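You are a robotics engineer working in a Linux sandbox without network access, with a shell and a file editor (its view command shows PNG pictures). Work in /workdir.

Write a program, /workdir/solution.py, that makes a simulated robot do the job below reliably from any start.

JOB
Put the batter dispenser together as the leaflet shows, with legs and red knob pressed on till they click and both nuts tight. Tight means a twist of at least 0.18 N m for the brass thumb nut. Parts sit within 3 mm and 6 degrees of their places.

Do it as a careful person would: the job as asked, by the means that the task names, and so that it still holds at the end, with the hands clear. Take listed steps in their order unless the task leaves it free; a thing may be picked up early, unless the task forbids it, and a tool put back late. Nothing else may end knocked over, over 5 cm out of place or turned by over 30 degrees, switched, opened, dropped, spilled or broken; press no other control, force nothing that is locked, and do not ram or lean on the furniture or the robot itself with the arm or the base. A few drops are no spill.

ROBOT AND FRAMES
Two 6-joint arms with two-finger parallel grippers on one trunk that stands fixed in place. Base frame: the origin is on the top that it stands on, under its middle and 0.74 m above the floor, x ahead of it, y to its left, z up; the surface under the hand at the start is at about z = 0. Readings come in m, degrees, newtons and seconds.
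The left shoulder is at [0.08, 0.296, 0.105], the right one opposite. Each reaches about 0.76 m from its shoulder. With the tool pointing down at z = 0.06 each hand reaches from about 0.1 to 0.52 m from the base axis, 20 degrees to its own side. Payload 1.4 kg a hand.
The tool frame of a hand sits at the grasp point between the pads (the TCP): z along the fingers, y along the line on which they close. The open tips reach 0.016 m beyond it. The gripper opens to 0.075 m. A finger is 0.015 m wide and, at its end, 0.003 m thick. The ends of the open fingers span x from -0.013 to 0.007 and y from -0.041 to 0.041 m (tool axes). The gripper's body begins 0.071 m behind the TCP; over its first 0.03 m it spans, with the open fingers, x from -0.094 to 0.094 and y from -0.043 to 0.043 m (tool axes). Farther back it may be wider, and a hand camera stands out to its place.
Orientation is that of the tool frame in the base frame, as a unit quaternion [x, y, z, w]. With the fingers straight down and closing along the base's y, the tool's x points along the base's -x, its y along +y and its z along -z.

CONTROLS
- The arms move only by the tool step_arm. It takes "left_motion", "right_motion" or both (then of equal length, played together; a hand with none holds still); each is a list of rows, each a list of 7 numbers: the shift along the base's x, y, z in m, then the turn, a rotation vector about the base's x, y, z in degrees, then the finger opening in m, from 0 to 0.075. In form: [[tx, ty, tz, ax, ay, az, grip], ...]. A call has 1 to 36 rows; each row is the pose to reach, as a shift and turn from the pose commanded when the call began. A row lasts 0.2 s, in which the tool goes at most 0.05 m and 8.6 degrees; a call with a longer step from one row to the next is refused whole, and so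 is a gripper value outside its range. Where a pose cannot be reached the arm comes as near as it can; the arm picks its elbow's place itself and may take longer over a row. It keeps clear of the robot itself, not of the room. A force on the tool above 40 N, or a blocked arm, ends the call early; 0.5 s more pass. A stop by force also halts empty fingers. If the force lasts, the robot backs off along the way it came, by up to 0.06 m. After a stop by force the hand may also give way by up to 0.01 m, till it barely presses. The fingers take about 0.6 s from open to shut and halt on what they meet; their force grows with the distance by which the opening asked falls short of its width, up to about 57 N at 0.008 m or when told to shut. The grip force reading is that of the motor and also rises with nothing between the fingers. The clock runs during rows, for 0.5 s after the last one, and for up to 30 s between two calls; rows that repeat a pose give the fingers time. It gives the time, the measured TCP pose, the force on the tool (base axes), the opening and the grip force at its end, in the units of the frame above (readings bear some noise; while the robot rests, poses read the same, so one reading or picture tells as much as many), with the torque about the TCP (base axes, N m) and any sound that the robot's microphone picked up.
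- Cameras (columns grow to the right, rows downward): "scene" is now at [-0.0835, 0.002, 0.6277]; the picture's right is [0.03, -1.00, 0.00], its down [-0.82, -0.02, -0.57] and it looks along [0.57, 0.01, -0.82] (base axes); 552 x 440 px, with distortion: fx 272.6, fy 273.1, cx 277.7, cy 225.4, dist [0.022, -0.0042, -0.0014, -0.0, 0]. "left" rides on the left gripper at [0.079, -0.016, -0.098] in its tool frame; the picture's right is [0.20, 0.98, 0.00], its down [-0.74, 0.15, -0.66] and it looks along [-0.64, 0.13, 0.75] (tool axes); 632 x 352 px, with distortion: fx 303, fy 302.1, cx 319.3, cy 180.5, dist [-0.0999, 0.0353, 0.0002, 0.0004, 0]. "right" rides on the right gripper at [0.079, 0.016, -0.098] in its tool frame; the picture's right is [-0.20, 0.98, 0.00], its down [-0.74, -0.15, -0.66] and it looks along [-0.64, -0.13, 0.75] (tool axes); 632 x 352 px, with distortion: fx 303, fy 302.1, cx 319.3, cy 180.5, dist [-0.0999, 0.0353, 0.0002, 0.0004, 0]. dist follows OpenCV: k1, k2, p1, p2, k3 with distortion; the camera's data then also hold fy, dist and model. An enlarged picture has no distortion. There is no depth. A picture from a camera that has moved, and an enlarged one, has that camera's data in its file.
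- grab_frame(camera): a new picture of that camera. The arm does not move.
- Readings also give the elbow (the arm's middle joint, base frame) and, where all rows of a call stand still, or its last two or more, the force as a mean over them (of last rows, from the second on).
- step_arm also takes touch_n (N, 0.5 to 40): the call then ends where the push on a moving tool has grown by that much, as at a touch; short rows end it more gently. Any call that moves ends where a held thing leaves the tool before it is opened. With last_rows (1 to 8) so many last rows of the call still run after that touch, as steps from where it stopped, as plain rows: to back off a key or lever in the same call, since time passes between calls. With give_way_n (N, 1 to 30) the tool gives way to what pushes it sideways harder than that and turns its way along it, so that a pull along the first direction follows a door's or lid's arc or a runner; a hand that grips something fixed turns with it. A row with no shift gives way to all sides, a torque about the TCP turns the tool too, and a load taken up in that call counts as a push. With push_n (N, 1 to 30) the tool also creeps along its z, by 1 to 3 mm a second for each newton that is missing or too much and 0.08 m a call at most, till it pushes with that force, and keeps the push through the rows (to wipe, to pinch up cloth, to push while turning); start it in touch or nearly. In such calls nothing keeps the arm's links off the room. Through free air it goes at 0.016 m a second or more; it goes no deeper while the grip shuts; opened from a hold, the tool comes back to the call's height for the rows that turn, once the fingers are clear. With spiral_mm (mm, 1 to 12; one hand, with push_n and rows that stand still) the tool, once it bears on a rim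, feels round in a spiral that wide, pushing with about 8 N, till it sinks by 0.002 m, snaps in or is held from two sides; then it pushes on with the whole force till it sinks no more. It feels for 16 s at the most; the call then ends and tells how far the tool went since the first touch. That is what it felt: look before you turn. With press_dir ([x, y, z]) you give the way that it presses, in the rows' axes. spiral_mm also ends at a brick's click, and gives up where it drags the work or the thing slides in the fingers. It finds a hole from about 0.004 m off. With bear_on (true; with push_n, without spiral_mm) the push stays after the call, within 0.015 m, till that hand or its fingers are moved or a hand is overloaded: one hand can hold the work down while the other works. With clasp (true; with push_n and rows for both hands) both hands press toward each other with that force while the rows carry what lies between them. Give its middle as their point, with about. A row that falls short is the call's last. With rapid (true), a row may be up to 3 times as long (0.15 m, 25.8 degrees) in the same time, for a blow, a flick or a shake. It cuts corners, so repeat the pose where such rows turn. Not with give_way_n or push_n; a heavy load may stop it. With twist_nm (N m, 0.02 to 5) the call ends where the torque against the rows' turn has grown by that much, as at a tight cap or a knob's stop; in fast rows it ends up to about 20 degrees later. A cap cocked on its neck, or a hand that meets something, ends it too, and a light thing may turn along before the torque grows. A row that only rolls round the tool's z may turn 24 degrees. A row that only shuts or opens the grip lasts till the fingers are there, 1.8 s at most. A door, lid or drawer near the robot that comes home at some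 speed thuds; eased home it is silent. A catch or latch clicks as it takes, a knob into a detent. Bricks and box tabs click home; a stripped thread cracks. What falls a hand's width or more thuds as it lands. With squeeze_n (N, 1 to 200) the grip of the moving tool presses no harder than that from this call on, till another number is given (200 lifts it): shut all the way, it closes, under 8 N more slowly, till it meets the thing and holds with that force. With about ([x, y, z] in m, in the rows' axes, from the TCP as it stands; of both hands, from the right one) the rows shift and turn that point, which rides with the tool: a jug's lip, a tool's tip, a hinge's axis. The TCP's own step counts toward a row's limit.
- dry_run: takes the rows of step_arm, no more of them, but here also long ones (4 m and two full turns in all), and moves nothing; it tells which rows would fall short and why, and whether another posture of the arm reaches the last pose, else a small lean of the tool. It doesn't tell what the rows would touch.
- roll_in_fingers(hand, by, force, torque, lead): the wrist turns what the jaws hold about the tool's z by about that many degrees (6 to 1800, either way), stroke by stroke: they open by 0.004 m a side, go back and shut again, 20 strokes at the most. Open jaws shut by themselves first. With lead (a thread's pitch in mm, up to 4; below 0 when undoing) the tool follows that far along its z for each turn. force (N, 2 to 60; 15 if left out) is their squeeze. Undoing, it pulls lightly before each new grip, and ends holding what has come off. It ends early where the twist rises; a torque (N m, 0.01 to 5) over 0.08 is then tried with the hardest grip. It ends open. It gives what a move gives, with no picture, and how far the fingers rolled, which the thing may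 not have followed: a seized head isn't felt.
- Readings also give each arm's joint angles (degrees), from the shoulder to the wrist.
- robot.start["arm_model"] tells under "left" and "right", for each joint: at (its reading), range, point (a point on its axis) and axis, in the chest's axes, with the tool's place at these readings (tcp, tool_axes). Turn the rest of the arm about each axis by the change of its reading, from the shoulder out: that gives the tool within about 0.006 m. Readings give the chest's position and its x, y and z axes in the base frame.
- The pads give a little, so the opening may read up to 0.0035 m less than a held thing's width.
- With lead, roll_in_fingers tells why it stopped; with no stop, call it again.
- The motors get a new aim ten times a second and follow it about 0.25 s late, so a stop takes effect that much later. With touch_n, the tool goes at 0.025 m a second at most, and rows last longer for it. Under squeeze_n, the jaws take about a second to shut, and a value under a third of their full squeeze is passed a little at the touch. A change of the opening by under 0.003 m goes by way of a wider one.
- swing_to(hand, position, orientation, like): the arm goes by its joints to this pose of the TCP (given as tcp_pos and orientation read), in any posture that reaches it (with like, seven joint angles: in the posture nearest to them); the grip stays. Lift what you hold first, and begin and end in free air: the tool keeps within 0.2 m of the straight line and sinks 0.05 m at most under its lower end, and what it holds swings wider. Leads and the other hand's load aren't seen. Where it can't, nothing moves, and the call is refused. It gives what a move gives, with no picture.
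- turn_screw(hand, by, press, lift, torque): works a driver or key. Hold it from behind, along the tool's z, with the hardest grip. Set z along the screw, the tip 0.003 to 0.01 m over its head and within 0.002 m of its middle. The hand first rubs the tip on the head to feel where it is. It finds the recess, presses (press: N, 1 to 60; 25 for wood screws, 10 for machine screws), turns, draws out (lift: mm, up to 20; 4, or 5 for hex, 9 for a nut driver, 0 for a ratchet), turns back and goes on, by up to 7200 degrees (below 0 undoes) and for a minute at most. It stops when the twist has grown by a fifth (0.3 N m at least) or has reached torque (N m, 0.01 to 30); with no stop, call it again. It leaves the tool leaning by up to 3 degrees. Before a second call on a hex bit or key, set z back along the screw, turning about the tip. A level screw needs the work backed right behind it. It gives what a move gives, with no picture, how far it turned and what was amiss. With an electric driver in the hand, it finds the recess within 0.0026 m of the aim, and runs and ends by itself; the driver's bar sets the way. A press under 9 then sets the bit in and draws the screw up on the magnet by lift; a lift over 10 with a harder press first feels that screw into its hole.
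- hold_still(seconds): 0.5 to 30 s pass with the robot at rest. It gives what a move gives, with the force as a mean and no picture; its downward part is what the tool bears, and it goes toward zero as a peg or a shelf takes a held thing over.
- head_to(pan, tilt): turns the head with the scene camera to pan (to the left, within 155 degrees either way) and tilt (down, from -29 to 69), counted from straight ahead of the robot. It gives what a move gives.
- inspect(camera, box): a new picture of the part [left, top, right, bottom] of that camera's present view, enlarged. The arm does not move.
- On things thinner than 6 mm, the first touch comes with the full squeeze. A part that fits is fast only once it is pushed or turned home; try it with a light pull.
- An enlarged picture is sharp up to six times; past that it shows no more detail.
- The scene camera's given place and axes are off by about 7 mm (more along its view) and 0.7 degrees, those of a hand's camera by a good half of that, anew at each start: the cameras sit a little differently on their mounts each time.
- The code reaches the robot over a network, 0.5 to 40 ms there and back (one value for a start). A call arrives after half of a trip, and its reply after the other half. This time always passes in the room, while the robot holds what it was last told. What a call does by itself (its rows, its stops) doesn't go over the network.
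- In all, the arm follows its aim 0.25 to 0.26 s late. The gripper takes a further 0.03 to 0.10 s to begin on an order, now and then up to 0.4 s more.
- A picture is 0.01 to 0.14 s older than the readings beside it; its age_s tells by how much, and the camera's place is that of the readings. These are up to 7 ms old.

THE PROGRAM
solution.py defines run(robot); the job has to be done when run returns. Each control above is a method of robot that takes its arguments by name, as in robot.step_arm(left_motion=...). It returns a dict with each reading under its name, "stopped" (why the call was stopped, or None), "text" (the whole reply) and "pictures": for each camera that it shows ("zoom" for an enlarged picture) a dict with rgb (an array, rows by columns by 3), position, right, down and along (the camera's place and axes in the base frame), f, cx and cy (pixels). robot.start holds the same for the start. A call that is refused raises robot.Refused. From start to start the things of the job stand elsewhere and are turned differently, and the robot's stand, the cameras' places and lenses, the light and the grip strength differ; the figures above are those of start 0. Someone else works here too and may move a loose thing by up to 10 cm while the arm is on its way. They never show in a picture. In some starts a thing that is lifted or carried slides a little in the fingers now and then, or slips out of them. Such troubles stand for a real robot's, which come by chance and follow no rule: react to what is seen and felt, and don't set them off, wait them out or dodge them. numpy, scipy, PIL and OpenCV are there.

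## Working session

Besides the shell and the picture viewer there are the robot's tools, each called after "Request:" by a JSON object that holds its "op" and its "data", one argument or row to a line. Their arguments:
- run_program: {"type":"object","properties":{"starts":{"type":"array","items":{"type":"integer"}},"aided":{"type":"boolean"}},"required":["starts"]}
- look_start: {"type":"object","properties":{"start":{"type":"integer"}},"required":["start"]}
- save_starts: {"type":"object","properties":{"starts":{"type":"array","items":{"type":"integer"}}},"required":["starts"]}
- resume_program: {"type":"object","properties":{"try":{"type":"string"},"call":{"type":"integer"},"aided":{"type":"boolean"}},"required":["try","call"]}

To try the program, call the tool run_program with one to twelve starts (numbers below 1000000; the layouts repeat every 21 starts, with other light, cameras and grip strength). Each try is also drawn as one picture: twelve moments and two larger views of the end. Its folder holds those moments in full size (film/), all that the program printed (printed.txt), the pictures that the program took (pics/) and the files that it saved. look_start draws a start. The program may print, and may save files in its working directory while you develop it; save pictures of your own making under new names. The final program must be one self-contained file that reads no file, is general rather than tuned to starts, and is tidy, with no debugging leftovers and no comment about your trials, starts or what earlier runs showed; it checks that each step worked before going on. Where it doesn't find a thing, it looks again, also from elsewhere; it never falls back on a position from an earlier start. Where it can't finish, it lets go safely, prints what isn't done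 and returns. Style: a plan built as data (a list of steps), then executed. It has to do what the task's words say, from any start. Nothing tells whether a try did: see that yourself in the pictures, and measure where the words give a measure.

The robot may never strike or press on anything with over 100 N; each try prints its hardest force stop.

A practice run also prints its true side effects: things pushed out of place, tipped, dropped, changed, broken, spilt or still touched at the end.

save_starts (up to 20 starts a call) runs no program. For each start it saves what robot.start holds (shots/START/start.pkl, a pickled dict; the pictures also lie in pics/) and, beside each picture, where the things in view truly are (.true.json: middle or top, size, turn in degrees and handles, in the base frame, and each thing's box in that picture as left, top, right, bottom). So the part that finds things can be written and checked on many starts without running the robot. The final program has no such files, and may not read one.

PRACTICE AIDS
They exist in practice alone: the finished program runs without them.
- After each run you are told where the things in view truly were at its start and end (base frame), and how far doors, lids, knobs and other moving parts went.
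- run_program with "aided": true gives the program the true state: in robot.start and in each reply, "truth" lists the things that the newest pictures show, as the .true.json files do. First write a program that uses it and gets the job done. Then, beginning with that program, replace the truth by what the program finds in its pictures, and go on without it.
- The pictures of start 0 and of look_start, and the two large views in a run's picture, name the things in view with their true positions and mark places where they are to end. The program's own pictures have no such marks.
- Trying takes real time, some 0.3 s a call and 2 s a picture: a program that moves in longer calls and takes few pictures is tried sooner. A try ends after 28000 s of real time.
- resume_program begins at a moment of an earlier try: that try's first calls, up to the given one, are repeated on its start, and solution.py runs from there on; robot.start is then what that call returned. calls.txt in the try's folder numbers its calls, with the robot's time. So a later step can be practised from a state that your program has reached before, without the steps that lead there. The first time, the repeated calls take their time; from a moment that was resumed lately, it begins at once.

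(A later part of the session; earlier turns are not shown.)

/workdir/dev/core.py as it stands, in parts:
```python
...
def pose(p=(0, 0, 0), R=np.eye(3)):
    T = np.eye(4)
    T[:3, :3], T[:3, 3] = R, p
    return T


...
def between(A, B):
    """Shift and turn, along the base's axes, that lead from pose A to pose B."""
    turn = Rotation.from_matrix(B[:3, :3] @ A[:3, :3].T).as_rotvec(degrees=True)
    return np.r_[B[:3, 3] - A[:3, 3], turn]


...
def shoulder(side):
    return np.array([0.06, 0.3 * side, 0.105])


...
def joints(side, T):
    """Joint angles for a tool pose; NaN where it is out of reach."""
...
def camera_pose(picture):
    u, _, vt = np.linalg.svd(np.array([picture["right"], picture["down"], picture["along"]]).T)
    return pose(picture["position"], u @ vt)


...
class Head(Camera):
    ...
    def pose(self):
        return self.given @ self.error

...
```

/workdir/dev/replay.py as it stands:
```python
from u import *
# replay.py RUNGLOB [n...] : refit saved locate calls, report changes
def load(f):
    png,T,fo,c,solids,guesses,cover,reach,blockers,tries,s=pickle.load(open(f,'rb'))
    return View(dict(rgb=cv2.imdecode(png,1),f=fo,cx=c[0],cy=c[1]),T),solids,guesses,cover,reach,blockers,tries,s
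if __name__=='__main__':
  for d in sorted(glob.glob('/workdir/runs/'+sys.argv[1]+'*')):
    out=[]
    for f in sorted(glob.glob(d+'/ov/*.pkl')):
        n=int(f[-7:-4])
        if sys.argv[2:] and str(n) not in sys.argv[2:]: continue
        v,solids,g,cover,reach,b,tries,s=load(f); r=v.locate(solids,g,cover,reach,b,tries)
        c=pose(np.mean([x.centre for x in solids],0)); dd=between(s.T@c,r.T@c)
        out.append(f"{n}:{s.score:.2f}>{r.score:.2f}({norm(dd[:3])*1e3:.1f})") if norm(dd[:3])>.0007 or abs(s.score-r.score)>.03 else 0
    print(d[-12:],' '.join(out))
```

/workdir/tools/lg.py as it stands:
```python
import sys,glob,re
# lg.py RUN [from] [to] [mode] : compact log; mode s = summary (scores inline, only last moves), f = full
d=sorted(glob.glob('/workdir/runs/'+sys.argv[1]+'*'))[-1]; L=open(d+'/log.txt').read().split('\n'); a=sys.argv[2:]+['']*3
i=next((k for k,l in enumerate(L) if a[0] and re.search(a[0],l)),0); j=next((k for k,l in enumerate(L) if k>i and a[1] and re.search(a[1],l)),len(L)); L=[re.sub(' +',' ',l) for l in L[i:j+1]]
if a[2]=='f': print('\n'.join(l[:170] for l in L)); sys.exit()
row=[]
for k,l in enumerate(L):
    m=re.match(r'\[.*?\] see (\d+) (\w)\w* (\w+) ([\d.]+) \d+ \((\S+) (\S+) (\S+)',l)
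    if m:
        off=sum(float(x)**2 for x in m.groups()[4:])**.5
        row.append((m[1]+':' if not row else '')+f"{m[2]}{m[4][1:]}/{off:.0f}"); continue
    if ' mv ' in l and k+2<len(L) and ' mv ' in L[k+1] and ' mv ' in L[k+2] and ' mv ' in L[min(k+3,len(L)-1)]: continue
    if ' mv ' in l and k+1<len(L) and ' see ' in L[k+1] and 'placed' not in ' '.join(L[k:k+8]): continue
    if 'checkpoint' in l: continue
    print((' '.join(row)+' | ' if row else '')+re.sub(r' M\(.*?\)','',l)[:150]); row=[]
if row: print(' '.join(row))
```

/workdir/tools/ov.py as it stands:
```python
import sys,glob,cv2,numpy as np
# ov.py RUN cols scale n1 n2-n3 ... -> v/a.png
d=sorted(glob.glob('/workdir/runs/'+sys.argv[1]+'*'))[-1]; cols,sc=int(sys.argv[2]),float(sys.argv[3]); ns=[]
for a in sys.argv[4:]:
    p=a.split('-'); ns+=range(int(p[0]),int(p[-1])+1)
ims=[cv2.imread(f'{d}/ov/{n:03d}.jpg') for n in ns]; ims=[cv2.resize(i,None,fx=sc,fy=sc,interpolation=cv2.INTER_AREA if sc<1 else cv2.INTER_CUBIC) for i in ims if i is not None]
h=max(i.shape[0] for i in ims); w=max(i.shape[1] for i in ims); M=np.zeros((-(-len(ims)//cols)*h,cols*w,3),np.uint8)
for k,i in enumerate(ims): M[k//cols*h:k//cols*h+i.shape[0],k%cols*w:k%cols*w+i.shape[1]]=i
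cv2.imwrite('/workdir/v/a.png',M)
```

Request:
{"op": "run_program", "data": {
  "starts": [45,81,82,83,84,85,86,87,88,89,90,91],
  "aided": true
}}

```text
start 45: the program ran to its end; ended at 1623 s after 894 calls; force stops 0; side effects: none; picture: runs/038_start45/film.png
truly, at the start (base frame, m): dispenser base middle [0.417, -0.23, 0.012], turned -166.0 degrees; drip cup middle [0.35, 0.188, 0.018], turned 168.0 degrees; carrier ring middle [0.195, -0.032, 0.014], turned -104.0 degrees; batter funnel middle [0.434, -0.483, 0.07], turned -113.0 degrees; valve plunger middle [0.436, -0.029, 0.078], turned -95.0 degrees; guide bar middle [0.181, -0.27, 0.005], turned 44.0 degrees; dispenser leg middle [0.449, 0.115, 0.075], turned -95.0 degrees; dispenser leg middle [0.445, 0.067, 0.075], turned -95.0 degrees; dispenser leg middle [0.441, 0.019, 0.075], turned -95.0 degrees; brass thumb nut middle [0.155, -0.498, 0.007], turned -57.0 degrees; red plunger knob middle [0.282, -0.652, 0.013], turned -77.0 degrees; funnel rest middle [0.452, -0.442, 0.038], turned -103.0 degrees; drying block middle [0.443, 0.043, 0.011], turned -95.0 degrees; dispenser leaflet middle [0.631, 0.136, 0.133], turned -90.0 degrees
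truly, at the end (base frame, m): dispenser base middle [0.417, -0.23, 0.012], turned -166.0 degrees; drip cup middle [0.415, -0.221, 0.028], turned 71.0 degrees; carrier ring middle [0.416, -0.229, 0.144], turned -166.0 degrees; batter funnel middle [0.373, -0.231, 0.137], turned -166.0 degrees; valve plunger middle [0.417, -0.22, 0.146], turned -87.0 degrees; guide bar middle [0.416, -0.22, 0.187], turned 104.0 degrees; dispenser leg middle [0.469, -0.176, 0.077], turned -137.0 degrees; dispenser leg middle [0.431, -0.288, 0.077], turned -46.0 degrees; dispenser leg middle [0.346, -0.206, 0.077], turned -66.0 degrees; brass thumb nut middle [0.431, -0.279, 0.199], turned 54.0 degrees; brass thumb nut middle [0.401, -0.161, 0.199], turned -101.0 degrees; red plunger knob middle [0.417, -0.22, 0.223], turned -63.0 degrees
2 out of the left arm's reach
2 out of the left arm's reach
12 right hand out of reach, approached as far as the arm can
DONE

start 81: the program ran to its end; ended at 1500 s after 879 calls; force stops 0; side effects: none; picture: runs/038_start81/film.png
truly, at the start (base frame, m): dispenser base middle [0.423, 0.135, 0.012], turned -97.0 degrees; drip cup middle [0.283, 0.203, 0.018], turned -167.0 degrees; carrier ring middle [0.271, 0.355, 0.014], turned 0.0 degrees; batter funnel middle [0.44, -0.161, 0.07], turned -89.0 degrees; valve plunger middle [0.408, 0.36, 0.078], turned -113.0 degrees; guide bar middle [0.172, 0.114, 0.005], turned 131.0 degrees; dispenser leg middle [0.458, 0.495, 0.075], turned -110.0 degrees; dispenser leg middle [0.441, 0.45, 0.075], turned -110.0 degrees; dispenser leg middle [0.425, 0.405, 0.075], turned -110.0 degrees; brass thumb nut middle [0.152, -0.011, 0.007], turned 161.0 degrees; brass thumb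 nut middle [0.613, 0.045, 0.007], turned 24.0 degrees; red plunger knob middle [0.284, -0.048, 0.013], turned 74.0 degrees; funnel rest middle [0.44, -0.116, 0.038], turned -79.0 degrees; drying block middle [0.433, 0.427, 0.011], turned -110.0 degrees; dispenser leaflet middle [0.63, 0.442, 0.133], turned -90.0 degrees
truly, at the end (base frame, m): dispenser base middle [0.424, 0.135, 0.012], turned -96.0 degrees; drip cup middle [0.414, 0.135, 0.028], turned -173.0 degrees; carrier ring middle [0.423, 0.134, 0.144], turned -97.0 degrees; batter funnel middle [0.409, 0.091, 0.137], turned -97.0 degrees; valve plunger middle [0.414, 0.135, 0.146], turned -131.0 degrees; guide bar middle [0.415, 0.135, 0.187], turned 173.0 degrees; dispenser leg middle [0.483, 0.128, 0.077], turned -76.0 degrees; dispenser leg middle [0.377, 0.076, 0.077], turned -96.0 degrees; dispenser leg middle [0.391, 0.202, 0.077], turned -136.0 degrees; brass thumb nut middle [0.353, 0.143, 0.199], turned -128.0 degrees; brass thumb nut middle [0.474, 0.128, 0.199], turned -57.0 degrees; red plunger knob middle [0.414, 0.135, 0.223], turned 18.0 degrees
9 left hand out of reach, approached as far as the arm can
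9 stopped in row 9 (left hand): the held thing left the tool; the comman
DONE

start 82: the program ran to its end; ended at 1568 s after 903 calls; force stops 0; side effects: none; picture: runs/038_start82/film.png
truly, at the start (base frame, m): dispenser base middle [0.388, 0.137, 0.012], turned 177.0 degrees; drip cup middle [0.228, 0.366, 0.018], turned -147.0 degrees; carrier ring middle [0.143, 0.141, 0.014], turned 90.0 degrees; batter funnel middle [0.455, -0.188, 0.07], turned -74.0 degrees; valve plunger middle [0.424, 0.326, 0.078], turned -80.0 degrees; guide bar middle [0.546, 0.128, 0.005], turned 73.0 degrees; dispenser leg middle [0.4, 0.468, 0.075], turned -80.0 degrees; dispenser leg middle [0.408, 0.421, 0.075], turned -80.0 degrees; dispenser leg middle [0.416, 0.374, 0.075], turned -82.0 degrees; brass thumb nut middle [0.053, -0.116, 0.007], turned 167.0 degrees; brass thumb nut middle [0.189, -0.129, 0.007], turned -117.0 degrees; red plunger knob middle [0.117, -0.149, 0.013], turned 161.0 degrees; funnel rest middle [0.442, -0.146, 0.038], turned -64.0 degrees; drying block middle [0.412, 0.397, 0.011], turned -80.0 degrees; dispenser leaflet middle [0.616, 0.446, 0.133], turned -92.0 degrees
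truly, at the end (base frame, m): dispenser base middle [0.388, 0.137, 0.012], turned 177.0 degrees; drip cup middle [0.389, 0.146, 0.028], turned 141.0 degrees; carrier ring middle [0.387, 0.138, 0.144], turned 178.0 degrees; batter funnel middle [0.343, 0.148, 0.137], turned 179.0 degrees; valve plunger middle [0.387, 0.147, 0.146], turned -77.0 degrees; guide bar middle [0.386, 0.148, 0.187], turned 89.0 degrees; dispenser leg middle [0.453, 0.174, 0.077], turned -62.0 degrees; dispenser leg middle [0.386, 0.077, 0.077], turned -83.0 degrees; dispenser leg middle [0.327, 0.179, 0.077], turned -112.0 degrees; brass thumb nut middle [0.386, 0.087, 0.198], turned -80.0 degrees; brass thumb nut middle [0.388, 0.209, 0.199], turned -32.0 degrees; red plunger knob middle [0.387, 0.147, 0.223], turned -111.0 degrees
DONE

start 83: the program ran to its end; ended at 1579 s after 943 calls; force stops 0; side effects: none; picture: runs/038_start83/film.png
truly, at the start (base frame, m): dispenser base middle [0.298, 0.247, 0.012], turned -86.0 degrees; drip cup middle [0.23, 0.627, 0.018], turned -133.0 degrees; carrier ring middle [0.067, 0.452, 0.014], turned 77.0 degrees; batter funnel middle [0.44, -0.009, 0.07], turned -119.0 degrees; valve plunger middle [0.427, 0.479, 0.078], turned -65.0 degrees; guide bar middle [0.18, 0.035, 0.005], turned -80.0 degrees; dispenser leg middle [0.366, 0.61, 0.075], turned -65.0 degrees; dispenser leg middle [0.387, 0.566, 0.075], turned -65.0 degrees; dispenser leg middle [0.407, 0.523, 0.075], turned -65.0 degrees; brass thumb nut middle [0.085, -0.106, 0.007], turned 97.0 degrees; brass thumb nut middle [0.241, -0.075, 0.007], turned -40.0 degrees; red plunger knob middle [0.16, -0.145, 0.013], turned 18.0 degrees; drying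 block middle [0.397, 0.544, 0.011], turned -65.0 degrees; funnel rest middle [0.462, 0.029, 0.038], turned -109.0 degrees; dispenser leaflet middle [0.579, 0.55, 0.133], turned -90.0 degrees
truly, at the end (base frame, m): dispenser base middle [0.298, 0.247, 0.012], turned -86.0 degrees; drip cup middle [0.288, 0.246, 0.028], turned 151.0 degrees; carrier ring middle [0.297, 0.246, 0.144], turned -86.0 degrees; batter funnel middle [0.292, 0.203, 0.137], turned -86.0 degrees; valve plunger middle [0.289, 0.247, 0.146], turned -75.0 degrees; guide bar middle [0.288, 0.247, 0.187], turned 4.0 degrees; dispenser leg middle [0.358, 0.252, 0.077], turned -114.0 degrees; dispenser leg middle [0.264, 0.181, 0.077], turned -135.0 degrees; dispenser leg middle [0.254, 0.307, 0.077], turned -75.0 degrees; brass thumb nut middle [0.227, 0.242, 0.199], turned 19.0 degrees; brass thumb nut middle [0.349, 0.252, 0.199], turned 24.0 degrees; red plunger knob middle [0.289, 0.247, 0.223], turned 131.0 degrees
DONE

start 84: the program ran to its end; ended at 1410 s after 837 calls; force stops 0; side effects: none; picture: runs/038_start84/film.png
truly, at the start (base frame, m): dispenser base middle [0.255, -0.029, 0.012], turned -108.0 degrees; drip cup middle [0.282, 0.394, 0.018], turned 159.0 degrees; carrier ring middle [0.257, 0.241, 0.014], turned -72.0 degrees; batter funnel middle [0.52, -0.265, 0.07], turned -127.0 degrees; valve plunger middle [0.435, 0.16, 0.078], turned -81.0 degrees; guide bar middle [0.354, -0.339, 0.005], turned -79.0 degrees; dispenser leg middle [0.412, 0.302, 0.075], turned -81.0 degrees; dispenser leg middle [0.419, 0.254, 0.075], turned -81.0 degrees; dispenser leg middle [0.427, 0.207, 0.075], turned -81.0 degrees; brass thumb nut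 middle [0.086, -0.142, 0.007], turned 37.0 degrees; brass thumb nut middle [0.274, -0.259, 0.007], turned 61.0 degrees; red plunger knob middle [0.426, -0.09, 0.013], turned 143.0 degrees; drying block middle [0.423, 0.231, 0.011], turned -81.0 degrees; funnel rest middle [0.547, -0.229, 0.038], turned -117.0 degrees; dispenser leaflet middle [0.614, 0.341, 0.133], turned -93.0 degrees
truly, at the end (base frame, m): dispenser base middle [0.255, -0.029, 0.012], turned -108.0 degrees; drip cup middle [0.245, -0.026, 0.028], turned 81.0 degrees; carrier ring middle [0.254, -0.029, 0.144], turned -107.0 degrees; batter funnel middle [0.233, -0.067, 0.137], turned -108.0 degrees; valve plunger middle [0.247, -0.024, 0.146], turned -98.0 degrees; guide bar middle [0.247, -0.025, 0.187], turned -18.0 degrees; dispenser leg middle [0.312, -0.047, 0.077], turned -69.0 degrees; dispenser leg middle [0.198, -0.077, 0.077], turned -108.0 degrees; dispenser leg middle [0.236, 0.044, 0.077], turned -137.0 degrees; brass thumb nut middle [0.189, -0.006, 0.199], turned 55.0 degrees; brass thumb nut middle [0.305, -0.044, 0.199], turned 11.0 degrees; red plunger knob middle [0.247, -0.024, 0.223], turned 145.0 degrees
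DONE

start 85: the program ran to its end; ended at 1530 s after 896 calls; force stops 0; side effects: none; picture: runs/038_start85/film.png
truly, at the start (base frame, m): dispenser base middle [0.432, 0.051, 0.012], turned -91.0 degrees; drip cup middle [0.332, 0.498, 0.018], turned 8.0 degrees; carrier ring middle [0.262, 0.302, 0.014], turned -78.0 degrees; batter funnel middle [0.497, -0.238, 0.07], turned -118.0 degrees; valve plunger middle [0.43, 0.247, 0.078], turned -103.0 degrees; guide bar middle [0.189, 0.08, 0.005], turned 112.0 degrees; dispenser leg middle [0.463, 0.387, 0.075], turned -103.0 degrees; dispenser leg middle [0.452, 0.34, 0.075], turned -103.0 degrees; dispenser leg middle [0.441, 0.293, 0.075], turned -103.0 degrees; brass thumb nut middle [0.233, -0.055, 0.007], turned 86.0 degrees; brass thumb nut middle [0.278, -0.036, 0.007], turned 91.0 degrees; funnel rest middle [0.518, -0.199, 0.038], turned -108.0 degrees; drying block middle [0.447, 0.317, 0.011], turned -103.0 degrees; dispenser leaflet middle [0.616, 0.366, 0.133], turned -91.0 degrees
truly, at the end (base frame, m): dispenser base middle [0.432, 0.051, 0.012], turned -91.0 degrees; drip cup middle [0.422, 0.051, 0.028], turned -62.0 degrees; carrier ring middle [0.431, 0.049, 0.144], turned -91.0 degrees; batter funnel middle [0.422, 0.005, 0.137], turned -91.0 degrees; valve plunger middle [0.422, 0.049, 0.146], turned -102.0 degrees; guide bar middle [0.422, 0.05, 0.187], turned 180.0 degrees; dispenser leg middle [0.391, -0.012, 0.077], turned -81.0 degrees; dispenser leg middle [0.394, 0.115, 0.077], turned -42.0 degrees; brass thumb nut middle [0.483, 0.049, 0.199], turned 103.0 degrees; brass thumb nut middle [0.361, 0.05, 0.199], turned 95.0 degrees; red plunger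 knob middle [0.422, 0.049, 0.223], turned -84.0 degrees
DONE

start 86: the program ran to its end; ended at 1547 s after 892 calls; force stops 0; side effects: none; picture: runs/038_start86/film.png
truly, at the start (base frame, m): dispenser base middle [0.349, 0.239, 0.012], turned 86.0 degrees; drip cup middle [0.174, 0.226, 0.018], turned -167.0 degrees; carrier ring middle [0.148, 0.488, 0.014], turned 59.0 degrees; batter funnel middle [0.37, -0.055, 0.07], turned -100.0 degrees; valve plunger middle [0.352, 0.446, 0.078], turned -114.0 degrees; guide bar middle [0.146, 0.04, 0.005], turned 26.0 degrees; dispenser leg middle [0.411, 0.578, 0.075], turned -114.0 degrees; dispenser leg middle [0.391, 0.534, 0.075], turned -114.0 degrees; dispenser leg middle [0.371, 0.49, 0.075], turned -114.0 degrees; brass thumb nut middle [0.274, -0.21, 0.007], turned 55.0 degrees; brass thumb nut middle [0.219, -0.094, 0.007], turned 177.0 degrees; red plunger knob middle [0.287, 0.104, 0.013], turned 122.0 degrees; drying block middle [0.381, 0.512, 0.011], turned -114.0 degrees; funnel rest middle [0.377, -0.012, 0.038], turned -90.0 degrees; dispenser leaflet middle [0.57, 0.552, 0.133], turned -88.0 degrees
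truly, at the end (base frame, m): dispenser base middle [0.349, 0.239, 0.012], turned 86.0 degrees; drip cup middle [0.36, 0.238, 0.028], turned 168.0 degrees; carrier ring middle [0.35, 0.24, 0.144], turned 85.0 degrees; batter funnel middle [0.362, 0.283, 0.137], turned 85.0 degrees; valve plunger middle [0.359, 0.239, 0.146], turned -142.0 degrees; guide bar middle [0.359, 0.239, 0.187], turned 175.0 degrees; dispenser leg middle [0.384, 0.172, 0.077], turned -34.0 degrees; dispenser leg middle [0.289, 0.243, 0.077], turned -154.0 degrees; brass thumb nut middle [0.298, 0.243, 0.199], turned 107.0 degrees; brass thumb nut middle [0.42, 0.234, 0.199], turned -103.0 degrees; red plunger knob middle [0.359, 0.239, 0.223], turned 97.0 degrees
DONE

start 87: the program crashed; ended at 175 s after 127 calls; force stops 0; side effects: none; picture: runs/038_start87/film.png
truly, at the start (base frame, m): dispenser base middle [0.417, -0.23, 0.012], turned -166.0 degrees; drip cup middle [0.35, 0.188, 0.018], turned 168.0 degrees; carrier ring middle [0.195, -0.032, 0.014], turned -104.0 degrees; batter funnel middle [0.434, -0.483, 0.07], turned -113.0 degrees; valve plunger middle [0.436, -0.029, 0.078], turned -95.0 degrees; guide bar middle [0.181, -0.27, 0.005], turned 44.0 degrees; dispenser leg middle [0.449, 0.115, 0.075], turned -95.0 degrees; dispenser leg middle [0.445, 0.067, 0.075], turned -95.0 degrees; dispenser leg middle [0.441, 0.019, 0.075], turned -95.0 degrees; brass thumb nut middle [0.155, -0.498, 0.007], turned -57.0 degrees; red plunger knob middle [0.282, -0.652, 0.013], turned -77.0 degrees; funnel rest middle [0.452, -0.442, 0.038], turned -103.0 degrees; drying block middle [0.443, 0.043, 0.011], turned -95.0 degrees; dispenser leaflet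 middle [0.631, 0.136, 0.133], turned -90.0 degrees
truly, at the end (base frame, m): dispenser base middle [0.417, -0.23, 0.012], turned -166.0 degrees; drip cup middle [0.416, -0.22, 0.028], turned 72.0 degrees; carrier ring middle [0.195, -0.032, 0.014], turned -104.0 degrees; batter funnel middle [0.434, -0.483, 0.07], turned -113.0 degrees; valve plunger middle [0.436, -0.029, 0.078], turned -95.0 degrees; guide bar middle [0.181, -0.27, 0.005], turned 44.0 degrees; dispenser leg middle [0.449, 0.115, 0.075], turned -95.0 degrees; dispenser leg middle [0.445, 0.067, 0.075], turned -95.0 degrees; dispenser leg middle [0.441, 0.019, 0.075], turned -95.0 degrees; brass thumb nut middle [0.155, -0.498, 0.007], turned -57.0 degrees; red plunger knob middle [0.282, -0.652, 0.013], turned -77.0 degrees; funnel rest middle [0.452, -0.442, 0.038], turned -103.0 degrees; drying block middle [0.443, 0.043, 0.011], turned -95.0 degrees
^^
  File "solution.py", line 94, in play
    try: step.action(job, step.what); checkpoint(job, f's{i}')
         ~~~~~~~~~~~^^^^^^^^^^^^^^^^
  File "/workdir/dev/core.py", line 2094, in make_room
    self.put_by(thing, later)
    ~~~~~~~~~~~^^^^^^^^^^^^^^
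  File "solution.py", line 62, in g
    r = f(*a, **k)
  File "/workdir/dev/core.py", line 2019, in put_by
    self.fetch(thing, hold)
    ~~~~~~~~~~^^^^^^^^^^^^^
  File "solution.py", line 62, in g
    r = f(*a, **k)
  File "/workdir/dev/core.py", line 1952, in fetch
    close_in(table, arm, thing, grasp)
    ~~~~~~~~^^^^^^^^^^^^^^^^^^^^^^^^^^
  File "/workdir/dev/core.py", line 1595, in close_in
    seen = thing.sure and any(spot(table, arm, thing, (thing.T @ grasp)[:3, 3], mm) for mm in spreads)
                          ~~~^^^^^^^^^^^^^^^^^^^^^^^^^^^^^^^^^^^^^^^^^^^^^^^^^^^^^^^^^^^^^^^^^^^^^^^^^
  File "/workdir/dev/core.py", line 1595, in <genexpr>
    seen = thing.sure and any(spot(table, arm, thing, (thing.T @ grasp)[:3, 3], mm) for mm in spreads)
                              ~~~~^^^^^^^^^^^^^^^^^^^^^^^^^^^^^^^^^^^^^^^^^^^^^^^^^
  File "/workdir/dev/core.py", line 1556, in spot
    sight = view.locate(solids, guesses, cover, 3 * mm * MM, blockers, 5)
  File "solution.py", line 41, in locate
    s = _locate(self, solids, guesses, cover, reach, blockers, tries)
  File "/workdir/dev/core.py", line 564, in locate
    uv = self.project(self.outline(solids, guesses[0], blockers), guesses[0])[0]
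                      ~~~~~~~~~~~~^^^^^^^^^^^^^^^^^^^^^^^^^^^^^^
  File "/workdir/dev/core.py", line 455, in outline
    e = joined([s.edges(eye, step) for s in solids if s.weight])
                ~~~~~~~^^^^^^^^^^^
  File "/workdir/dev/core.py", line 200, in edges
    e = joined(self.own_edges(apply(inv(self.frame), eye), step))
  File "/workdir/dev/core.py", line 184, in joined
    return Edges(*map(np.concatenate, zip(*pieces)))
                                      ~~~^^^^^^^^^
  File "/workdir/dev/core.py", line 291, in own_edges
    i = np.repeat(np.arange(len(n)), n)
    return _wrapfunc(a, 'repeat', repeats, axis=axis)
    return bound(*args, **kwds)
ValueError: repeats may not contain negative values.

start 88: the program ran to its end; ended at 1498 s after 879 calls; force stops 0; side effects: none; picture: runs/038_start88/film.png
truly, at the start (base frame, m): dispenser base middle [0.261, 0.156, 0.012], turned 83.0 degrees; drip cup middle [0.395, 0.565, 0.018], turned -6.0 degrees; carrier ring middle [0.259, 0.409, 0.014], turned 125.0 degrees; batter funnel middle [0.511, -0.198, 0.07], turned -95.0 degrees; valve plunger middle [0.449, 0.19, 0.078], turned -93.0 degrees; guide bar middle [0.486, 0.084, 0.005], turned -1.0 degrees; dispenser leg middle [0.457, 0.334, 0.075], turned -93.0 degrees; dispenser leg middle [0.454, 0.286, 0.075], turned -93.0 degrees; dispenser leg middle [0.452, 0.238, 0.075], turned -93.0 degrees; brass thumb nut middle [0.342, -0.361, 0.007], turned 160.0 degrees; brass thumb nut middle [0.363, -0.208, 0.007], turned -167.0 degrees; red plunger knob middle [0.287, -0.206, 0.013], turned -169.0 degrees; funnel rest middle [0.515, -0.154, 0.038], turned -85.0 degrees; drying block middle [0.453, 0.262, 0.011], turned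 -93.0 degrees; dispenser leaflet middle [0.626, 0.458, 0.133], turned -89.0 degrees
truly, at the end (base frame, m): dispenser base middle [0.261, 0.156, 0.012], turned 83.0 degrees; drip cup middle [0.272, 0.154, 0.028], turned -84.0 degrees; carrier ring middle [0.262, 0.157, 0.144], turned 82.0 degrees; batter funnel middle [0.277, 0.2, 0.137], turned 83.0 degrees; valve plunger middle [0.272, 0.155, 0.146], turned -65.0 degrees; guide bar middle [0.271, 0.155, 0.187], turned -7.0 degrees; dispenser leg middle [0.292, 0.087, 0.077], turned -138.0 degrees; dispenser leg middle [0.308, 0.213, 0.077], turned -127.0 degrees; dispenser leg middle [0.201, 0.163, 0.077], turned -9.0 degrees; brass thumb nut middle [0.332, 0.148, 0.199], turned -174.0 degrees; brass thumb nut middle [0.211, 0.163, 0.199], turned 174.0 degrees; red plunger knob middle [0.272, 0.155, 0.223], turned -136.0 degrees
12 stopped in row 9 (right hand): the held thing left the tool; the comma
DONE

start 89: the program ran to its end; ended at 1471 s after 865 calls; force stops 0; side effects: none; picture: runs/038_start89/film.png
truly, at the start (base frame, m): dispenser base middle [0.176, 0.089, 0.012], turned 176.0 degrees; drip cup middle [0.301, 0.467, 0.018], turned -141.0 degrees; carrier ring middle [0.228, 0.306, 0.014], turned -48.0 degrees; batter funnel middle [0.545, -0.136, 0.07], turned -98.0 degrees; valve plunger middle [0.442, 0.287, 0.078], turned -96.0 degrees; guide bar middle [0.407, 0.125, 0.005], turned 68.0 degrees; dispenser leg middle [0.457, 0.43, 0.075], turned -96.0 degrees; dispenser leg middle [0.452, 0.382, 0.075], turned -96.0 degrees; dispenser leg middle [0.447, 0.335, 0.075], turned -96.0 degrees; brass thumb nut middle [0.43, -0.233, 0.007], turned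 -79.0 degrees; brass thumb nut middle [0.266, -0.085, 0.007], turned -109.0 degrees; red plunger knob middle [0.127, -0.147, 0.013], turned -137.0 degrees; funnel rest middle [0.552, -0.092, 0.038], turned -88.0 degrees; drying block middle [0.45, 0.359, 0.011], turned -96.0 degrees; dispenser leaflet middle [0.625, 0.415, 0.133], turned -90.0 degrees
truly, at the end (base frame, m): dispenser base middle [0.176, 0.09, 0.012], turned 176.0 degrees; drip cup middle [0.177, 0.1, 0.028], turned 134.0 degrees; carrier ring middle [0.176, 0.09, 0.144], turned 176.0 degrees; batter funnel middle [0.134, 0.102, 0.137], turned 177.0 degrees; valve plunger middle [0.179, 0.099, 0.146], turned -129.0 degrees; guide bar middle [0.179, 0.1, 0.187], turned 86.0 degrees; dispenser leg middle [0.172, 0.03, 0.077], turned 175.0 degrees; dispenser leg middle [0.116, 0.134, 0.077], turned -94.0 degrees; brass thumb nut middle [0.182, 0.161, 0.199], turned -26.0 degrees; brass thumb nut middle [0.175, 0.039, 0.199], turned -163.0 degrees; red plunger knob middle [0.179, 0.099, 0.223], turned -51.0 degrees
3 the leg is not where it was
3 the leg is not where it was
3 the leg is not where it was
DONE

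start 90: the program ran to its end; ended at 1466 s after 856 calls; force stops 0; side effects: none; picture: runs/038_start90/film.png
truly, at the start (base frame, m): dispenser base middle [0.4, 0.085, 0.012], turned -97.0 degrees; drip cup middle [0.334, 0.517, 0.018], turned -77.0 degrees; carrier ring middle [0.219, 0.34, 0.014], turned -84.0 degrees; batter funnel middle [0.476, -0.147, 0.07], turned -96.0 degrees; valve plunger middle [0.383, 0.233, 0.078], turned -112.0 degrees; guide bar middle [0.089, -0.152, 0.005], turned -51.0 degrees; dispenser leg middle [0.438, 0.366, 0.075], turned -112.0 degrees; dispenser leg middle [0.419, 0.322, 0.075], turned -112.0 degrees; dispenser leg middle [0.401, 0.277, 0.075], turned -112.0 degrees; brass thumb nut middle [0.178, 0.062, 0.007], turned -26.0 degrees; brass thumb nut middle [0.161, -0.04, 0.007], turned -160.0 degrees; red plunger knob middle [0.286, -0.254, 0.013], turned -52.0 degrees; drying block middle [0.41, 0.3, 0.011], turned -112.0 degrees; funnel rest middle [0.481, -0.102, 0.038], turned -86.0 degrees; dispenser leaflet middle [0.6, 0.457, 0.133], turned -87.0 degrees
truly, at the end (base frame, m): dispenser base middle [0.4, 0.085, 0.012], turned -97.0 degrees; drip cup middle [0.391, 0.086, 0.028], turned -154.0 degrees; carrier ring middle [0.399, 0.083, 0.144], turned -97.0 degrees; batter funnel middle [0.385, 0.04, 0.137], turned -96.0 degrees; valve plunger middle [0.39, 0.084, 0.146], turned -96.0 degrees; guide bar middle [0.39, 0.084, 0.187], turned -6.0 degrees; dispenser leg middle [0.46, 0.078, 0.077], turned -87.0 degrees; dispenser leg middle [0.353, 0.026, 0.077], turned -87.0 degrees; dispenser leg middle [0.368, 0.152, 0.077], turned -37.0 degrees; brass thumb nut middle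 [0.451, 0.078, 0.199], turned -54.0 degrees; brass thumb nut middle [0.329, 0.091, 0.198], turned -91.0 degrees; red plunger knob middle [0.39, 0.084, 0.223], turned -19.0 degrees
DONE

start 91: the program ran to its end; ended at 1744 s after 1071 calls; force stops 0; side effects: none; picture: runs/038_start91/film.png
truly, at the start (base frame, m): dispenser base middle [0.523, 0.082, 0.012], turned -90.0 degrees; drip cup middle [0.297, 0.515, 0.018], turned 17.0 degrees; carrier ring middle [0.207, 0.369, 0.014], turned 93.0 degrees; batter funnel middle [0.398, -0.23, 0.07], turned -91.0 degrees; valve plunger middle [0.373, 0.21, 0.078], turned -92.0 degrees; guide bar middle [0.227, 0.21, 0.005], turned -169.0 degrees; dispenser leg middle [0.379, 0.354, 0.075], turned -92.0 degrees; dispenser leg middle [0.377, 0.306, 0.075], turned -92.0 degrees; dispenser leg middle [0.375, 0.258, 0.075], turned -92.0 degrees; brass thumb nut middle [0.309, -0.059, 0.007], turned -95.0 degrees; brass thumb nut middle [0.138, 0.105, 0.007], turned -144.0 degrees; red plunger knob middle [0.32, 0.122, 0.013], turned 137.0 degrees; drying block middle [0.376, 0.282, 0.011], turned -92.0 degrees; funnel rest middle [0.399, -0.185, 0.038], turned -81.0 degrees; dispenser leaflet middle [0.548, 0.45, 0.133], turned -85.0 degrees
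truly, at the end (base frame, m): dispenser base middle [0.523, 0.082, 0.012], turned -90.0 degrees; drip cup middle [0.514, 0.083, 0.028], turned -33.0 degrees; carrier ring middle [0.523, 0.081, 0.144], turned -90.0 degrees; batter funnel middle [0.514, 0.036, 0.137], turned -89.0 degrees; valve plunger middle [0.514, 0.08, 0.146], turned -145.0 degrees; guide bar middle [0.513, 0.08, 0.187], turned -179.0 degrees; dispenser leg middle [0.583, 0.082, 0.077], turned -79.0 degrees; dispenser leg middle [0.483, 0.019, 0.077], turned -81.0 degrees; dispenser leg middle [0.483, 0.146, 0.077], turned -49.0 degrees; brass thumb nut middle [0.452, 0.08, 0.199], turned -56.0 degrees; brass thumb nut middle [0.574, 0.081, 0.199], turned -79.0 degrees; red plunger knob middle [0.514, 0.08, 0.223], turned 98.0 degrees
DONE
```

```bash
cd /workdir
python3 tools/lg.py 038_start87 "STEP 2" "" f | cut -c1-150; echo; python3 tools/lg.py 038_start45 "STEP 2" "STEP 3" | cut -c1-200; echo; python3 tools/lg.py 038_start45 "STEP 12" "STEP 13" | cut -c1-200 | head -30
```

```text
[121 158s] STEP 2 clear the room round the base
[121 158s] PUTBY bar
[121 158s] HOLD bar 1.01 left 40 [180, 0] (177 -274 0)
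[122 165s] SETBACK out of the left arm's reach
[122 165s] checkpoint x122 122
[122 165s] PUTBY bar
[122 165s] HOLD bar 0.68 left 45 [180, 180] (177 -274 0)
[122 165s] SETBACK out of the left arm's reach
[122 165s] checkpoint x122 122
[122 165s] PUTBY bar
[122 165s] HOLD bar 0.62 left -24 [0, 0] (177 -274 0)
[125 172s] see 063 left grp4 0.71 202 (-3.2 -2.8 4.1 0.0 0.1 -0.6)


[104 147s] STEP 2 clear the room round the base
[104 147s] PUTBY bar
[104 147s] HOLD bar 1.01 left 40 [180, 0] (179 -270 0)
[105 154s] SETBACK out of the left arm's reach
[105 154s] PUTBY bar
[105 154s] HOLD bar 0.79 left 45 [180, 180] (179 -270 0)
[105 154s] SETBACK out of the left arm's reach
[105 154s] PUTBY bar
[105 154s] HOLD bar 0.77 left -24 [0, 0] (179 -270 0)
059:l.86/8 l.87/0 l.83/0 l.83/0 | [118 172s] picked F(-3.0 6.7 -1.1) a-r(0.4 0.2 2.1) w19.0 off (-0.0 0.0 0.4 0.0 -0.1 0.0)
[123 187s] put by True (242 237 0)
063:r.77/4 | [139 215s] STEP 3 press in leg 1

[645 1107s] STEP 12 set nut 2 on its stud
[646 1107s] PUTBY nut
[646 1107s] HOLD nut 0.17 right -12 [20, 150] (113 -374 0)
[648 1148s] reply step_arm None {'right hand out of reach, approached as far as the arm can': "row 14 (row 14: the arm would meet the robot's body; sh
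[648 1148s] SETBACK right hand out of reach, approached as far as the arm can
[649 1148s] PUTBY nut
[649 1148s] HOLD nut 0.14 right -24 [20, 160] (113 -374 0)
315:r.61/3 r.62/1 r.50/1 r.53/0 | [662 1191s] picked F(0.0 0.4 -1.7) a-r(0.4 0.7 3.1) w24.7 off (-0.4 0.0 -0.5 -0.0 -0.0 0.0)
[668 1212s] put by True (247 -119 0)
[669 1212s] HOLD nut 1.12 right 28 [210, 190] (247 -119 0)
319:r.70/3 r.67/1 r.62/1 r.62/0 | [682 1231s] picked F(0.5 0.4 -1.0) a-r(1.0 2.7 2.1) w24.5 off (0.0 0.0 -1.2 -0.0 -0.1 0.0)
323:l.47/4 r.54/4 s.57/2 l.40/3 r.68/0 s.68/0 | [688 1241s] measured True (0.1 1.9 27.2 -0.1 1.0 0.3) slid (1.2 -0.3 -2.2 0.0 1.2 0.0) local (1.5 1.2 -3.3 -0.2 -0.3 0.2)
[689 1246s] mv 3 (-0.2 0.7 23.5 -0.2 1.0 -0.0) F(3.4 2.0 3.4) a-r(0.1 -0.6 2.7) w24.5
[690 1247s] mv 4 (-0.3 0.2 17.1 -0.1 0.2 0.1) F(1.7 0.6 0.4) a-r(0.3 -0.9 3.3) w24.5
329:l.53/1 r.51/1 s.53/2 l.45/1 r.62/0 s.62/0 | [694 1248s] measured True (-1.2 -0.6 14.2 0.1 -0.2 0.0) slid (0.8 0.2 -1.1 -0.0 0.2 0.0) local (1.9 1.3 -3.9 -0.2 -0.3 -0.0)
[695 1254s] mv 3 (-0.1 -0.0 11.5 0.0 -0.2 -0.3) F(1.1 -0.4 1.2) a-r(0.9 -0.4 0.8) w24.5
[696 1255s] mv 3 (0.0 -0.1 6.2 -0.2 0.2 -0.2) F(1.3 1.7 1.7) a-r(0.8 -0.4 2.3) w24.5
[697 1256s] mv 4 (0.4 -0.5 0.4 -0.1 -0.1 -0.3) F(4.2 1.4 4.2) a-r(0.5 0.1 1.6) w24.5
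[697 1256s] entered True -5.3
335:l.55/1 r.53/0 s.53/1 l.41/0 r.63/0 s.59/0 | [701 1257s] measured True (-0.0 0.1 -0.5 -0.5 0.6 -0.3) slid (-0.0 0.2 0.2 -0.1 0.6 0.0) local (1.9 1.9 -4.0 -0.5 -0.3 -0.2)
341:l.54/1 r.53/0 s.58/2 l.61/1 r.65/1 s.67/0 | [706 1265s] placed (-0.2 -0.1 -0.2 -0.3 -0.1 0.0)
[706 1265s] STEP 13 tighten nut 2
```

```bash
cd /workdir && python3 tools/lg.py 038_start81 "STEP 9" "STEP 10" | cut -c1-200; echo; python3 tools/lg.py 038_start89 "STEP 3" "STEP 4" | cut -c1-220; echo;  python3 tools/lg.py 038_start88 "STEP 12" "STEP 13" | cut -c1-200; grep -c . runs/038_start91/log.txt; grep "STEP\|PUTBY" runs/038_start91/log.txt | tr '\n' ' '
```

```text
[329 500s] STEP 9 lay the bar over plunger and studs
[330 500s] HOLD bar 1.00 left 34 [180, 0] (173 109 0)
191:l.71/3 l.62/3 | [338 520s] reply step_arm None {'left hand out of reach, approached as far as the arm can': "row 3 (row 3: the arm would meet the robot's body; short 
[338 520s] SETBACK left hand out of reach, approached as far as the arm can
[339 520s] PUTBY bar
[339 520s] HOLD bar 1.23 right 12 [0, 0] (173 109 0)
193:r.79/4 r.82/1 r.83/1 r.76/0 | [354 547s] picked F(0.5 0.6 -1.9) a-r(1.7 0.6 7.1) w18.8 off (1.6 0.0 0.2 0.0 0.1 0.0)
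[359 560s] put by True (290 -240 0)
[360 560s] HOLD bar 1.09 left 34 [180, 0] (290 -240 0)
197:l.77/7 l.62/0 l.60/0 l.61/1 | [379 590s] picked F(1.0 -2.9 -0.6) a-r(3.7 -2.3 9.9) w18.8 off (-0.2 0.0 1.8 0.0 -0.4 -0.0)
[381 593s] reply step_arm stopped in row 9 (left hand): the held thing left the tool; the commanded pose is now the measured one {'stopped in row 9 (l
[381 593s] SETBACK stopped in row 9 (left hand): the held thing left the tool; the commanded pose is now the measured one
201:s.65/2 | [383 593s] HOLD bar 0.82 left 40 [180, 0] (290 -229 0)
202:l.62/5 l.53/2 l.48/1 l.53/1 | [397 611s] picked F(-0.4 0.6 -0.9) a-r(2.3 -3.0 6.8) w19.1 off (0.5 0.0 -0.3 0.0 -0.0 0.0)
206:r.53/2 l.57/5 s.61/1 r.50/2 l.63/1 s.50/0 | [403 622s] measured True (-3.6 -4.4 68.0 0.3 -1.5 -0.6) slid (-1.3 0.1 -1.2 0.1 -0.6 0.0) local (-4.3 -0.1 0.5 0.1 0.1 -0.4)
[404 625s] mv 3 (-0.8 0.6 57.4 0.3 0.1 0.2) F(-2.1 1.2 -2.0) a-r(0.5 -0.4 1.0) w19.1
[405 627s] mv 3 (0.4 0.0 48.9 0.5 0.5 0.1) F(1.1 -0.8 0.9) a-r(-0.0 -0.2 1.4) w19.1
212:r.51/1 l.60/2 s.61/1 r.59/0 l.62/1 s.54/0 | [409 628s] measured True (1.9 0.6 43.9 -0.5 0.1 -0.1) slid (0.4 0.2 0.0 -0.1 0.4 -0.2) local (-3.2 0.4 -0.2 0.0 -0.2 -0.6)
[410 632s] mv 3 (-0.1 -0.9 42.4 -0.1 0.0 -0.4) F(1.7 0.2 0.9) a-r(-1.0 0.0 2.5) w19.1
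[411 633s] mv 3 (0.6 0.3 41.3 -0.1 -0.2 0.0) F(1.0 0.0 1.1) a-r(-1.5 -0.2 1.5) w19.1
[412 635s] mv 5 (-0.7 0.3 31.3 0.1 0.1 0.1) F(1.2 -1.2 0.8) a-r(-0.2 -0.2 1.9) w19.1
[412 635s] entered True -6.7
218:r.52/1 l.63/1 s.60/1 r.55/0 l.55/0 s.61/0 | [415 635s] measured True (0.4 1.5 30.8 0.0 0.0 0.2) slid (0.0 -0.1 -0.1 0.0 0.2 -0.0) local (-2.7 1.3 -0.7 -0.1 -0.3 -0.4)
[416 641s] mv 3 (-1.0 -0.4 26.1 0.0 0.2 0.1) F(1.6 -1.1 -0.3) a-r(-0.0 0.0 2.9) w19.1
[417 642s] mv 3 (0.2 0.4 25.6 -0.0 -0.1 0.3) F(1.1 -1.0 1.1) a-r(-0.1 -0.2 2.4) w19.1
[418 643s] mv 5 (0.7 0.8 17.1 0.1 -0.2 0.3) F(1.1 -0.4 1.3) a-r(-0.6 -0.4 2.4) w19.1
[418 643s] entered True -5.9
[419 645s] mv 7 (0.8 0.4 0.8 0.0 -0.3 0.1) F(1.2 -0.1 5.1) a-r(-0.7 -0.2 -0.2) w19.1
224:r.52/2 l.65/1 s.59/1 r.38/1 l.39/1 s.64/1 | [423 646s] measured True (0.3 -0.2 0.6 -0.2 -0.6 -0.2) slid (0.8 -0.1 -0.6 0.1 -0.2 0.1) local (-2.2 0.3 -0.8 -0.1 -0.4 -0.6)
230:r.50/0 l.62/1 s.56/1 r.44/2 l.34/1 s.46/0 | [428 655s] placed (0.5 -0.1 0.2 -0.1 -0.3 0.1)
[428 655s] STEP 10 set nut 1 on its stud

[97 134s] STEP 3 press in leg 1
[98 134s] HOLD leg 1.02 left 45 [70, 70] (465 426 10)
060:l.28/9 l.40/13 l.24/4 | [105 157s] MISS leg
[105 157s] SETBACK the leg is not where it was
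063:s.52/96 | [107 157s] HOLD leg 1.02 left 45 [70, 70] (465 426 10)
064:l.29/6 l.40/13 l.27/4 | [113 171s] MISS leg
[113 171s] SETBACK the leg is not where it was
067:s.54/96 | [115 171s] HOLD leg 1.02 left 45 [70, 70] (465 427 10)
068:l.28/8 l.39/13 l.25/4 | [121 186s] MISS leg
[121 186s] SETBACK the leg is not where it was
071:s.54/96 | [123 186s] HOLD leg 1.02 left 45 [70, 70] (465 427 10)
072:l.27/6 l.40/13 l.40/12 l.50/3 l.56/0 | [141 217s] picked F(0.6 -0.7 -0.4) a-r(3.2 -0.5 7.0) w10.6 off (1.5 0.0 0.6 0.0 0.1 0.0)
077:r.64/4 l.00/0 s.66/1 r.59/3 s.44/3 | [147 230s] measured True (-0.6 3.4 44.6 1.5 -1.1 0.1) slid (1.1 -0.3 -1.4 0.0 1.8 -0.0) local (-3.4 1.1 0.4 0.0 -0.2 0.0)
[148 234s] mv 4 (-0.5 0.9 33.7 0.4 -0.4 -0.1) F(-0.6 -0.6 0.9) a-r(1.1 -1.2 -1.4) w10.6
[149 235s] mv 3 (0.2 -0.9 23.0 -0.4 -0.1 -0.0) F(0.1 0.2 1.9) a-r(1.1 -0.7 -0.4) w10.6
082:r.64/1 l.76/2 s.64/1 r.65/1 l.48/1 s.46/1 | [153 236s] measured True (-2.4 0.9 18.8 -0.0 1.1 -0.2) slid (-1.2 0.3 -0.0 -0.2 -1.1 0.2) local (-4.3 1.1 -0.3 1.0 0.2 -0.2)
[154 241s] mv 3 (0.0 -0.1 16.2 0.1 0.2 -0.1) F(0.7 1.2 -0.4) a-r(1.4 -1.2 0.8) w10.6
[155 242s] mv 3 (0.2 0.4 13.7 -0.1 -0.0 -0.1) F(0.5 0.0 -0.4) a-r(1.2 -1.7 1.1) w10.6
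[156 243s] mv 4 (-0.4 -0.7 8.8 -0.4 -0.1 -0.1) F(0.6 -0.1 0.0) a-r(1.9 -1.0 -1.6) w10.6
[156 243s] entered True -3.2
[157 245s] mv 5 (-0.6 -1.4 0.3 -0.7 -0.1 -0.1) F(-0.6 0.0 3.8) a-r(2.1 -0.6 -4.9) w10.6
[158 246s] reply step_arm None {'heard': 'snap'}
[158 246s] mv 4 (-0.3 -1.7 -1.0 -0.8 -0.2 0.0) F(0.5 2.0 8.1) a-r(1.9 -0.5 -10.5) w10.6
[159 247s] mv 3 (-1.1 -1.9 -0.3 -0.7 -0.2 -0.3) F(-1.0 1.0 -1.6) a-r(0.8 0.2 -0.7) w10.6
[161 250s] STEP 4 press in leg 2

[628 1049s] STEP 12 set nut 2 on its stud
[629 1049s] HOLD nut 1.02 right 45 [40, 330] (342 -353 0)
312:r.64/9 r.65/2 r.62/1 r.65/1 | [642 1071s] picked F(2.4 -2.5 -1.5) a-r(2.8 -0.6 3.1) w24.6 off (1.3 -0.0 -0.4 0.0 0.4 0.0)
[644 1074s] reply step_arm stopped in row 9 (right hand): the held thing left the tool; the commanded pose is now the measured one {'stopped in row 9 
[644 1074s] SETBACK stopped in row 9 (right hand): the held thing left the tool; the commanded pose is now the measured one
316:s.68/5 | [646 1074s] HOLD nut 0.62 right 45 [40, 0] (385 -361 0)
317:r.69/10 r.64/2 r.59/1 r.66/1 | [660 1091s] picked F(0.1 -0.2 -2.5) a-r(4.1 -0.9 3.3) w24.4 off (0.7 0.0 -0.3 -0.0 0.0 -0.0)
321:l.50/5 r.50/4 s.58/1 l.41/2 r.59/1 s.45/0 | [666 1101s] measured True (0.3 -2.7 31.2 -0.6 -0.0 1.3) slid (-1.0 -0.3 -0.8 0.1 0.5 -0.0) local (-2.2 -0.3 1.8 -0.3 0.2 1.3)
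[667 1106s] mv 4 (-0.2 1.2 21.6 -1.0 0.5 0.3) F(2.2 2.0 1.1) a-r(-0.1 -0.6 4.7) w24.4
[668 1108s] mv 5 (-1.2 0.1 17.5 -0.0 -0.1 -0.4) F(5.2 6.1 4.0) a-r(1.2 -0.8 4.9) w24.4
327:l.44/3 r.48/1 s.58/1 l.42/0 r.63/0 s.30/0 | [672 1109s] measured True (-0.2 -0.1 12.2 0.4 0.2 0.7) slid (-0.2 -0.1 0.2 0.1 -0.1 -0.1) local (-3.0 0.4 1.2 -0.2 0.6 2.1)
[673 1114s] mv 3 (0.4 1.3 12.3 -0.1 -0.4 0.2) F(1.2 0.6 0.5) a-r(0.4 -0.8 3.2) w24.4
[674 1115s] mv 3 (-0.0 0.3 5.9 -0.2 0.1 0.2) F(1.3 2.2 1.0) a-r(0.3 -1.2 5.0) w24.4
[675 1116s] mv 5 (-1.1 0.7 2.0 0.1 0.1 0.0) F(4.7 5.3 4.5) a-r(1.5 -1.6 2.7) w24.4
[675 1116s] entered True -3.7
[676 1118s] mv 3 (-0.2 0.6 1.3 0.5 -0.0 -0.0) F(5.8 6.7 4.5) a-r(0.6 -1.2 0.5) w24.4
333:l.47/0 r.54/1 s.58/1 l.42/0 r.56/0 s.41/0 | [680 1119s] measured True (0.4 -0.4 0.3 -0.1 0.3 0.3) slid (0.3 -0.0 -0.3 0.0 0.4 -0.0) local (-2.0 0.4 1.5 -0.2 0.5 2.6)
339:l.48/0 r.51/2 s.58/1 l.54/1 r.67/1 s.67/0 | [685 1126s] placed (0.4 -0.2 0.5 -0.3 0.4 0.0)
[685 1126s] STEP 13 tighten nut 2
751
[0 0s] STEP 0 find the base and calibrate the arms [60 84s] STEP 1 set the cup into its seat [103 143s] STEP 2 clear the room round the base [103 143s] STEP 3 press in leg 1 [146 215s] STEP 4 press in leg 2 [198 303s] STEP 5 press in leg 3 [236 362s] STEP 6 lay the ring on the legs [282 434s] STEP 7 hang the funnel in the ring [328 500s] STEP 8 stand the plunger in the funnel [372 574s] STEP 9 lay the bar over plunger and studs [418 647s] STEP 10 set nut 1 on its stud [462 728s] STEP 11 tighten nut 1 [616 1045s] STEP 12 set nut 2 on its stud [657 1113s] STEP 13 tighten nut 2 [1032 1675s] STEP 14 press on the knob [1069 1736s] STEP 15 take the hands away 
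```

```bash
cd /workdir && tail -4 runs/038_start87/calls.txt; cd dev; python3 - <<'E'
from replay import *
import glob,json
f=sorted(glob.glob('/workdir/runs/038_start87/pics/*_zoom.json'),key=lambda f:int(f.split('/')[-1].split('_')[0]))[-3:]
job=pickle.load(open('/workdir/runs/038_start87/x122.pkl','rb'))[0]; arm=job.rig.arms[0]
print(arm.error*[1,1,1,1,1,1,1e3,1e3,1e3], between(pose(),arm.local))
for g in f[1:]:
    T=camera_pose(json.load(open(g)))@inv(arm.given_mount); print(g[-14:],T[:3,3],joints(1,T), norm(T[:3,3]-T[:3,:3]@WRIST_TO_TCP-shoulder(1)))
E
cd ..; python3 tools/ov.py 038_start89 3 0.66 60-62 72-76
```

```text
124 172.1 s inspect
125 172.9 s inspect
126 175.2 s step_arm
127 175.2 s inspect
[ 0.98  0.27  0.66  1.42  0.   -1.7  -5.42 -3.39 -1.81] [ 0.   -0.    0.   -0.02  0.14  0.09]
/148_zoom.json [ 0.21 -0.24  0.07] [ -64.24   62.41   31.19   75.73   22.32 -107.63] 0.524464447676143
/150_zoom.json [ 0.21 -0.25  0.07] [nan nan nan nan nan nan] 0.5297777947148278
```

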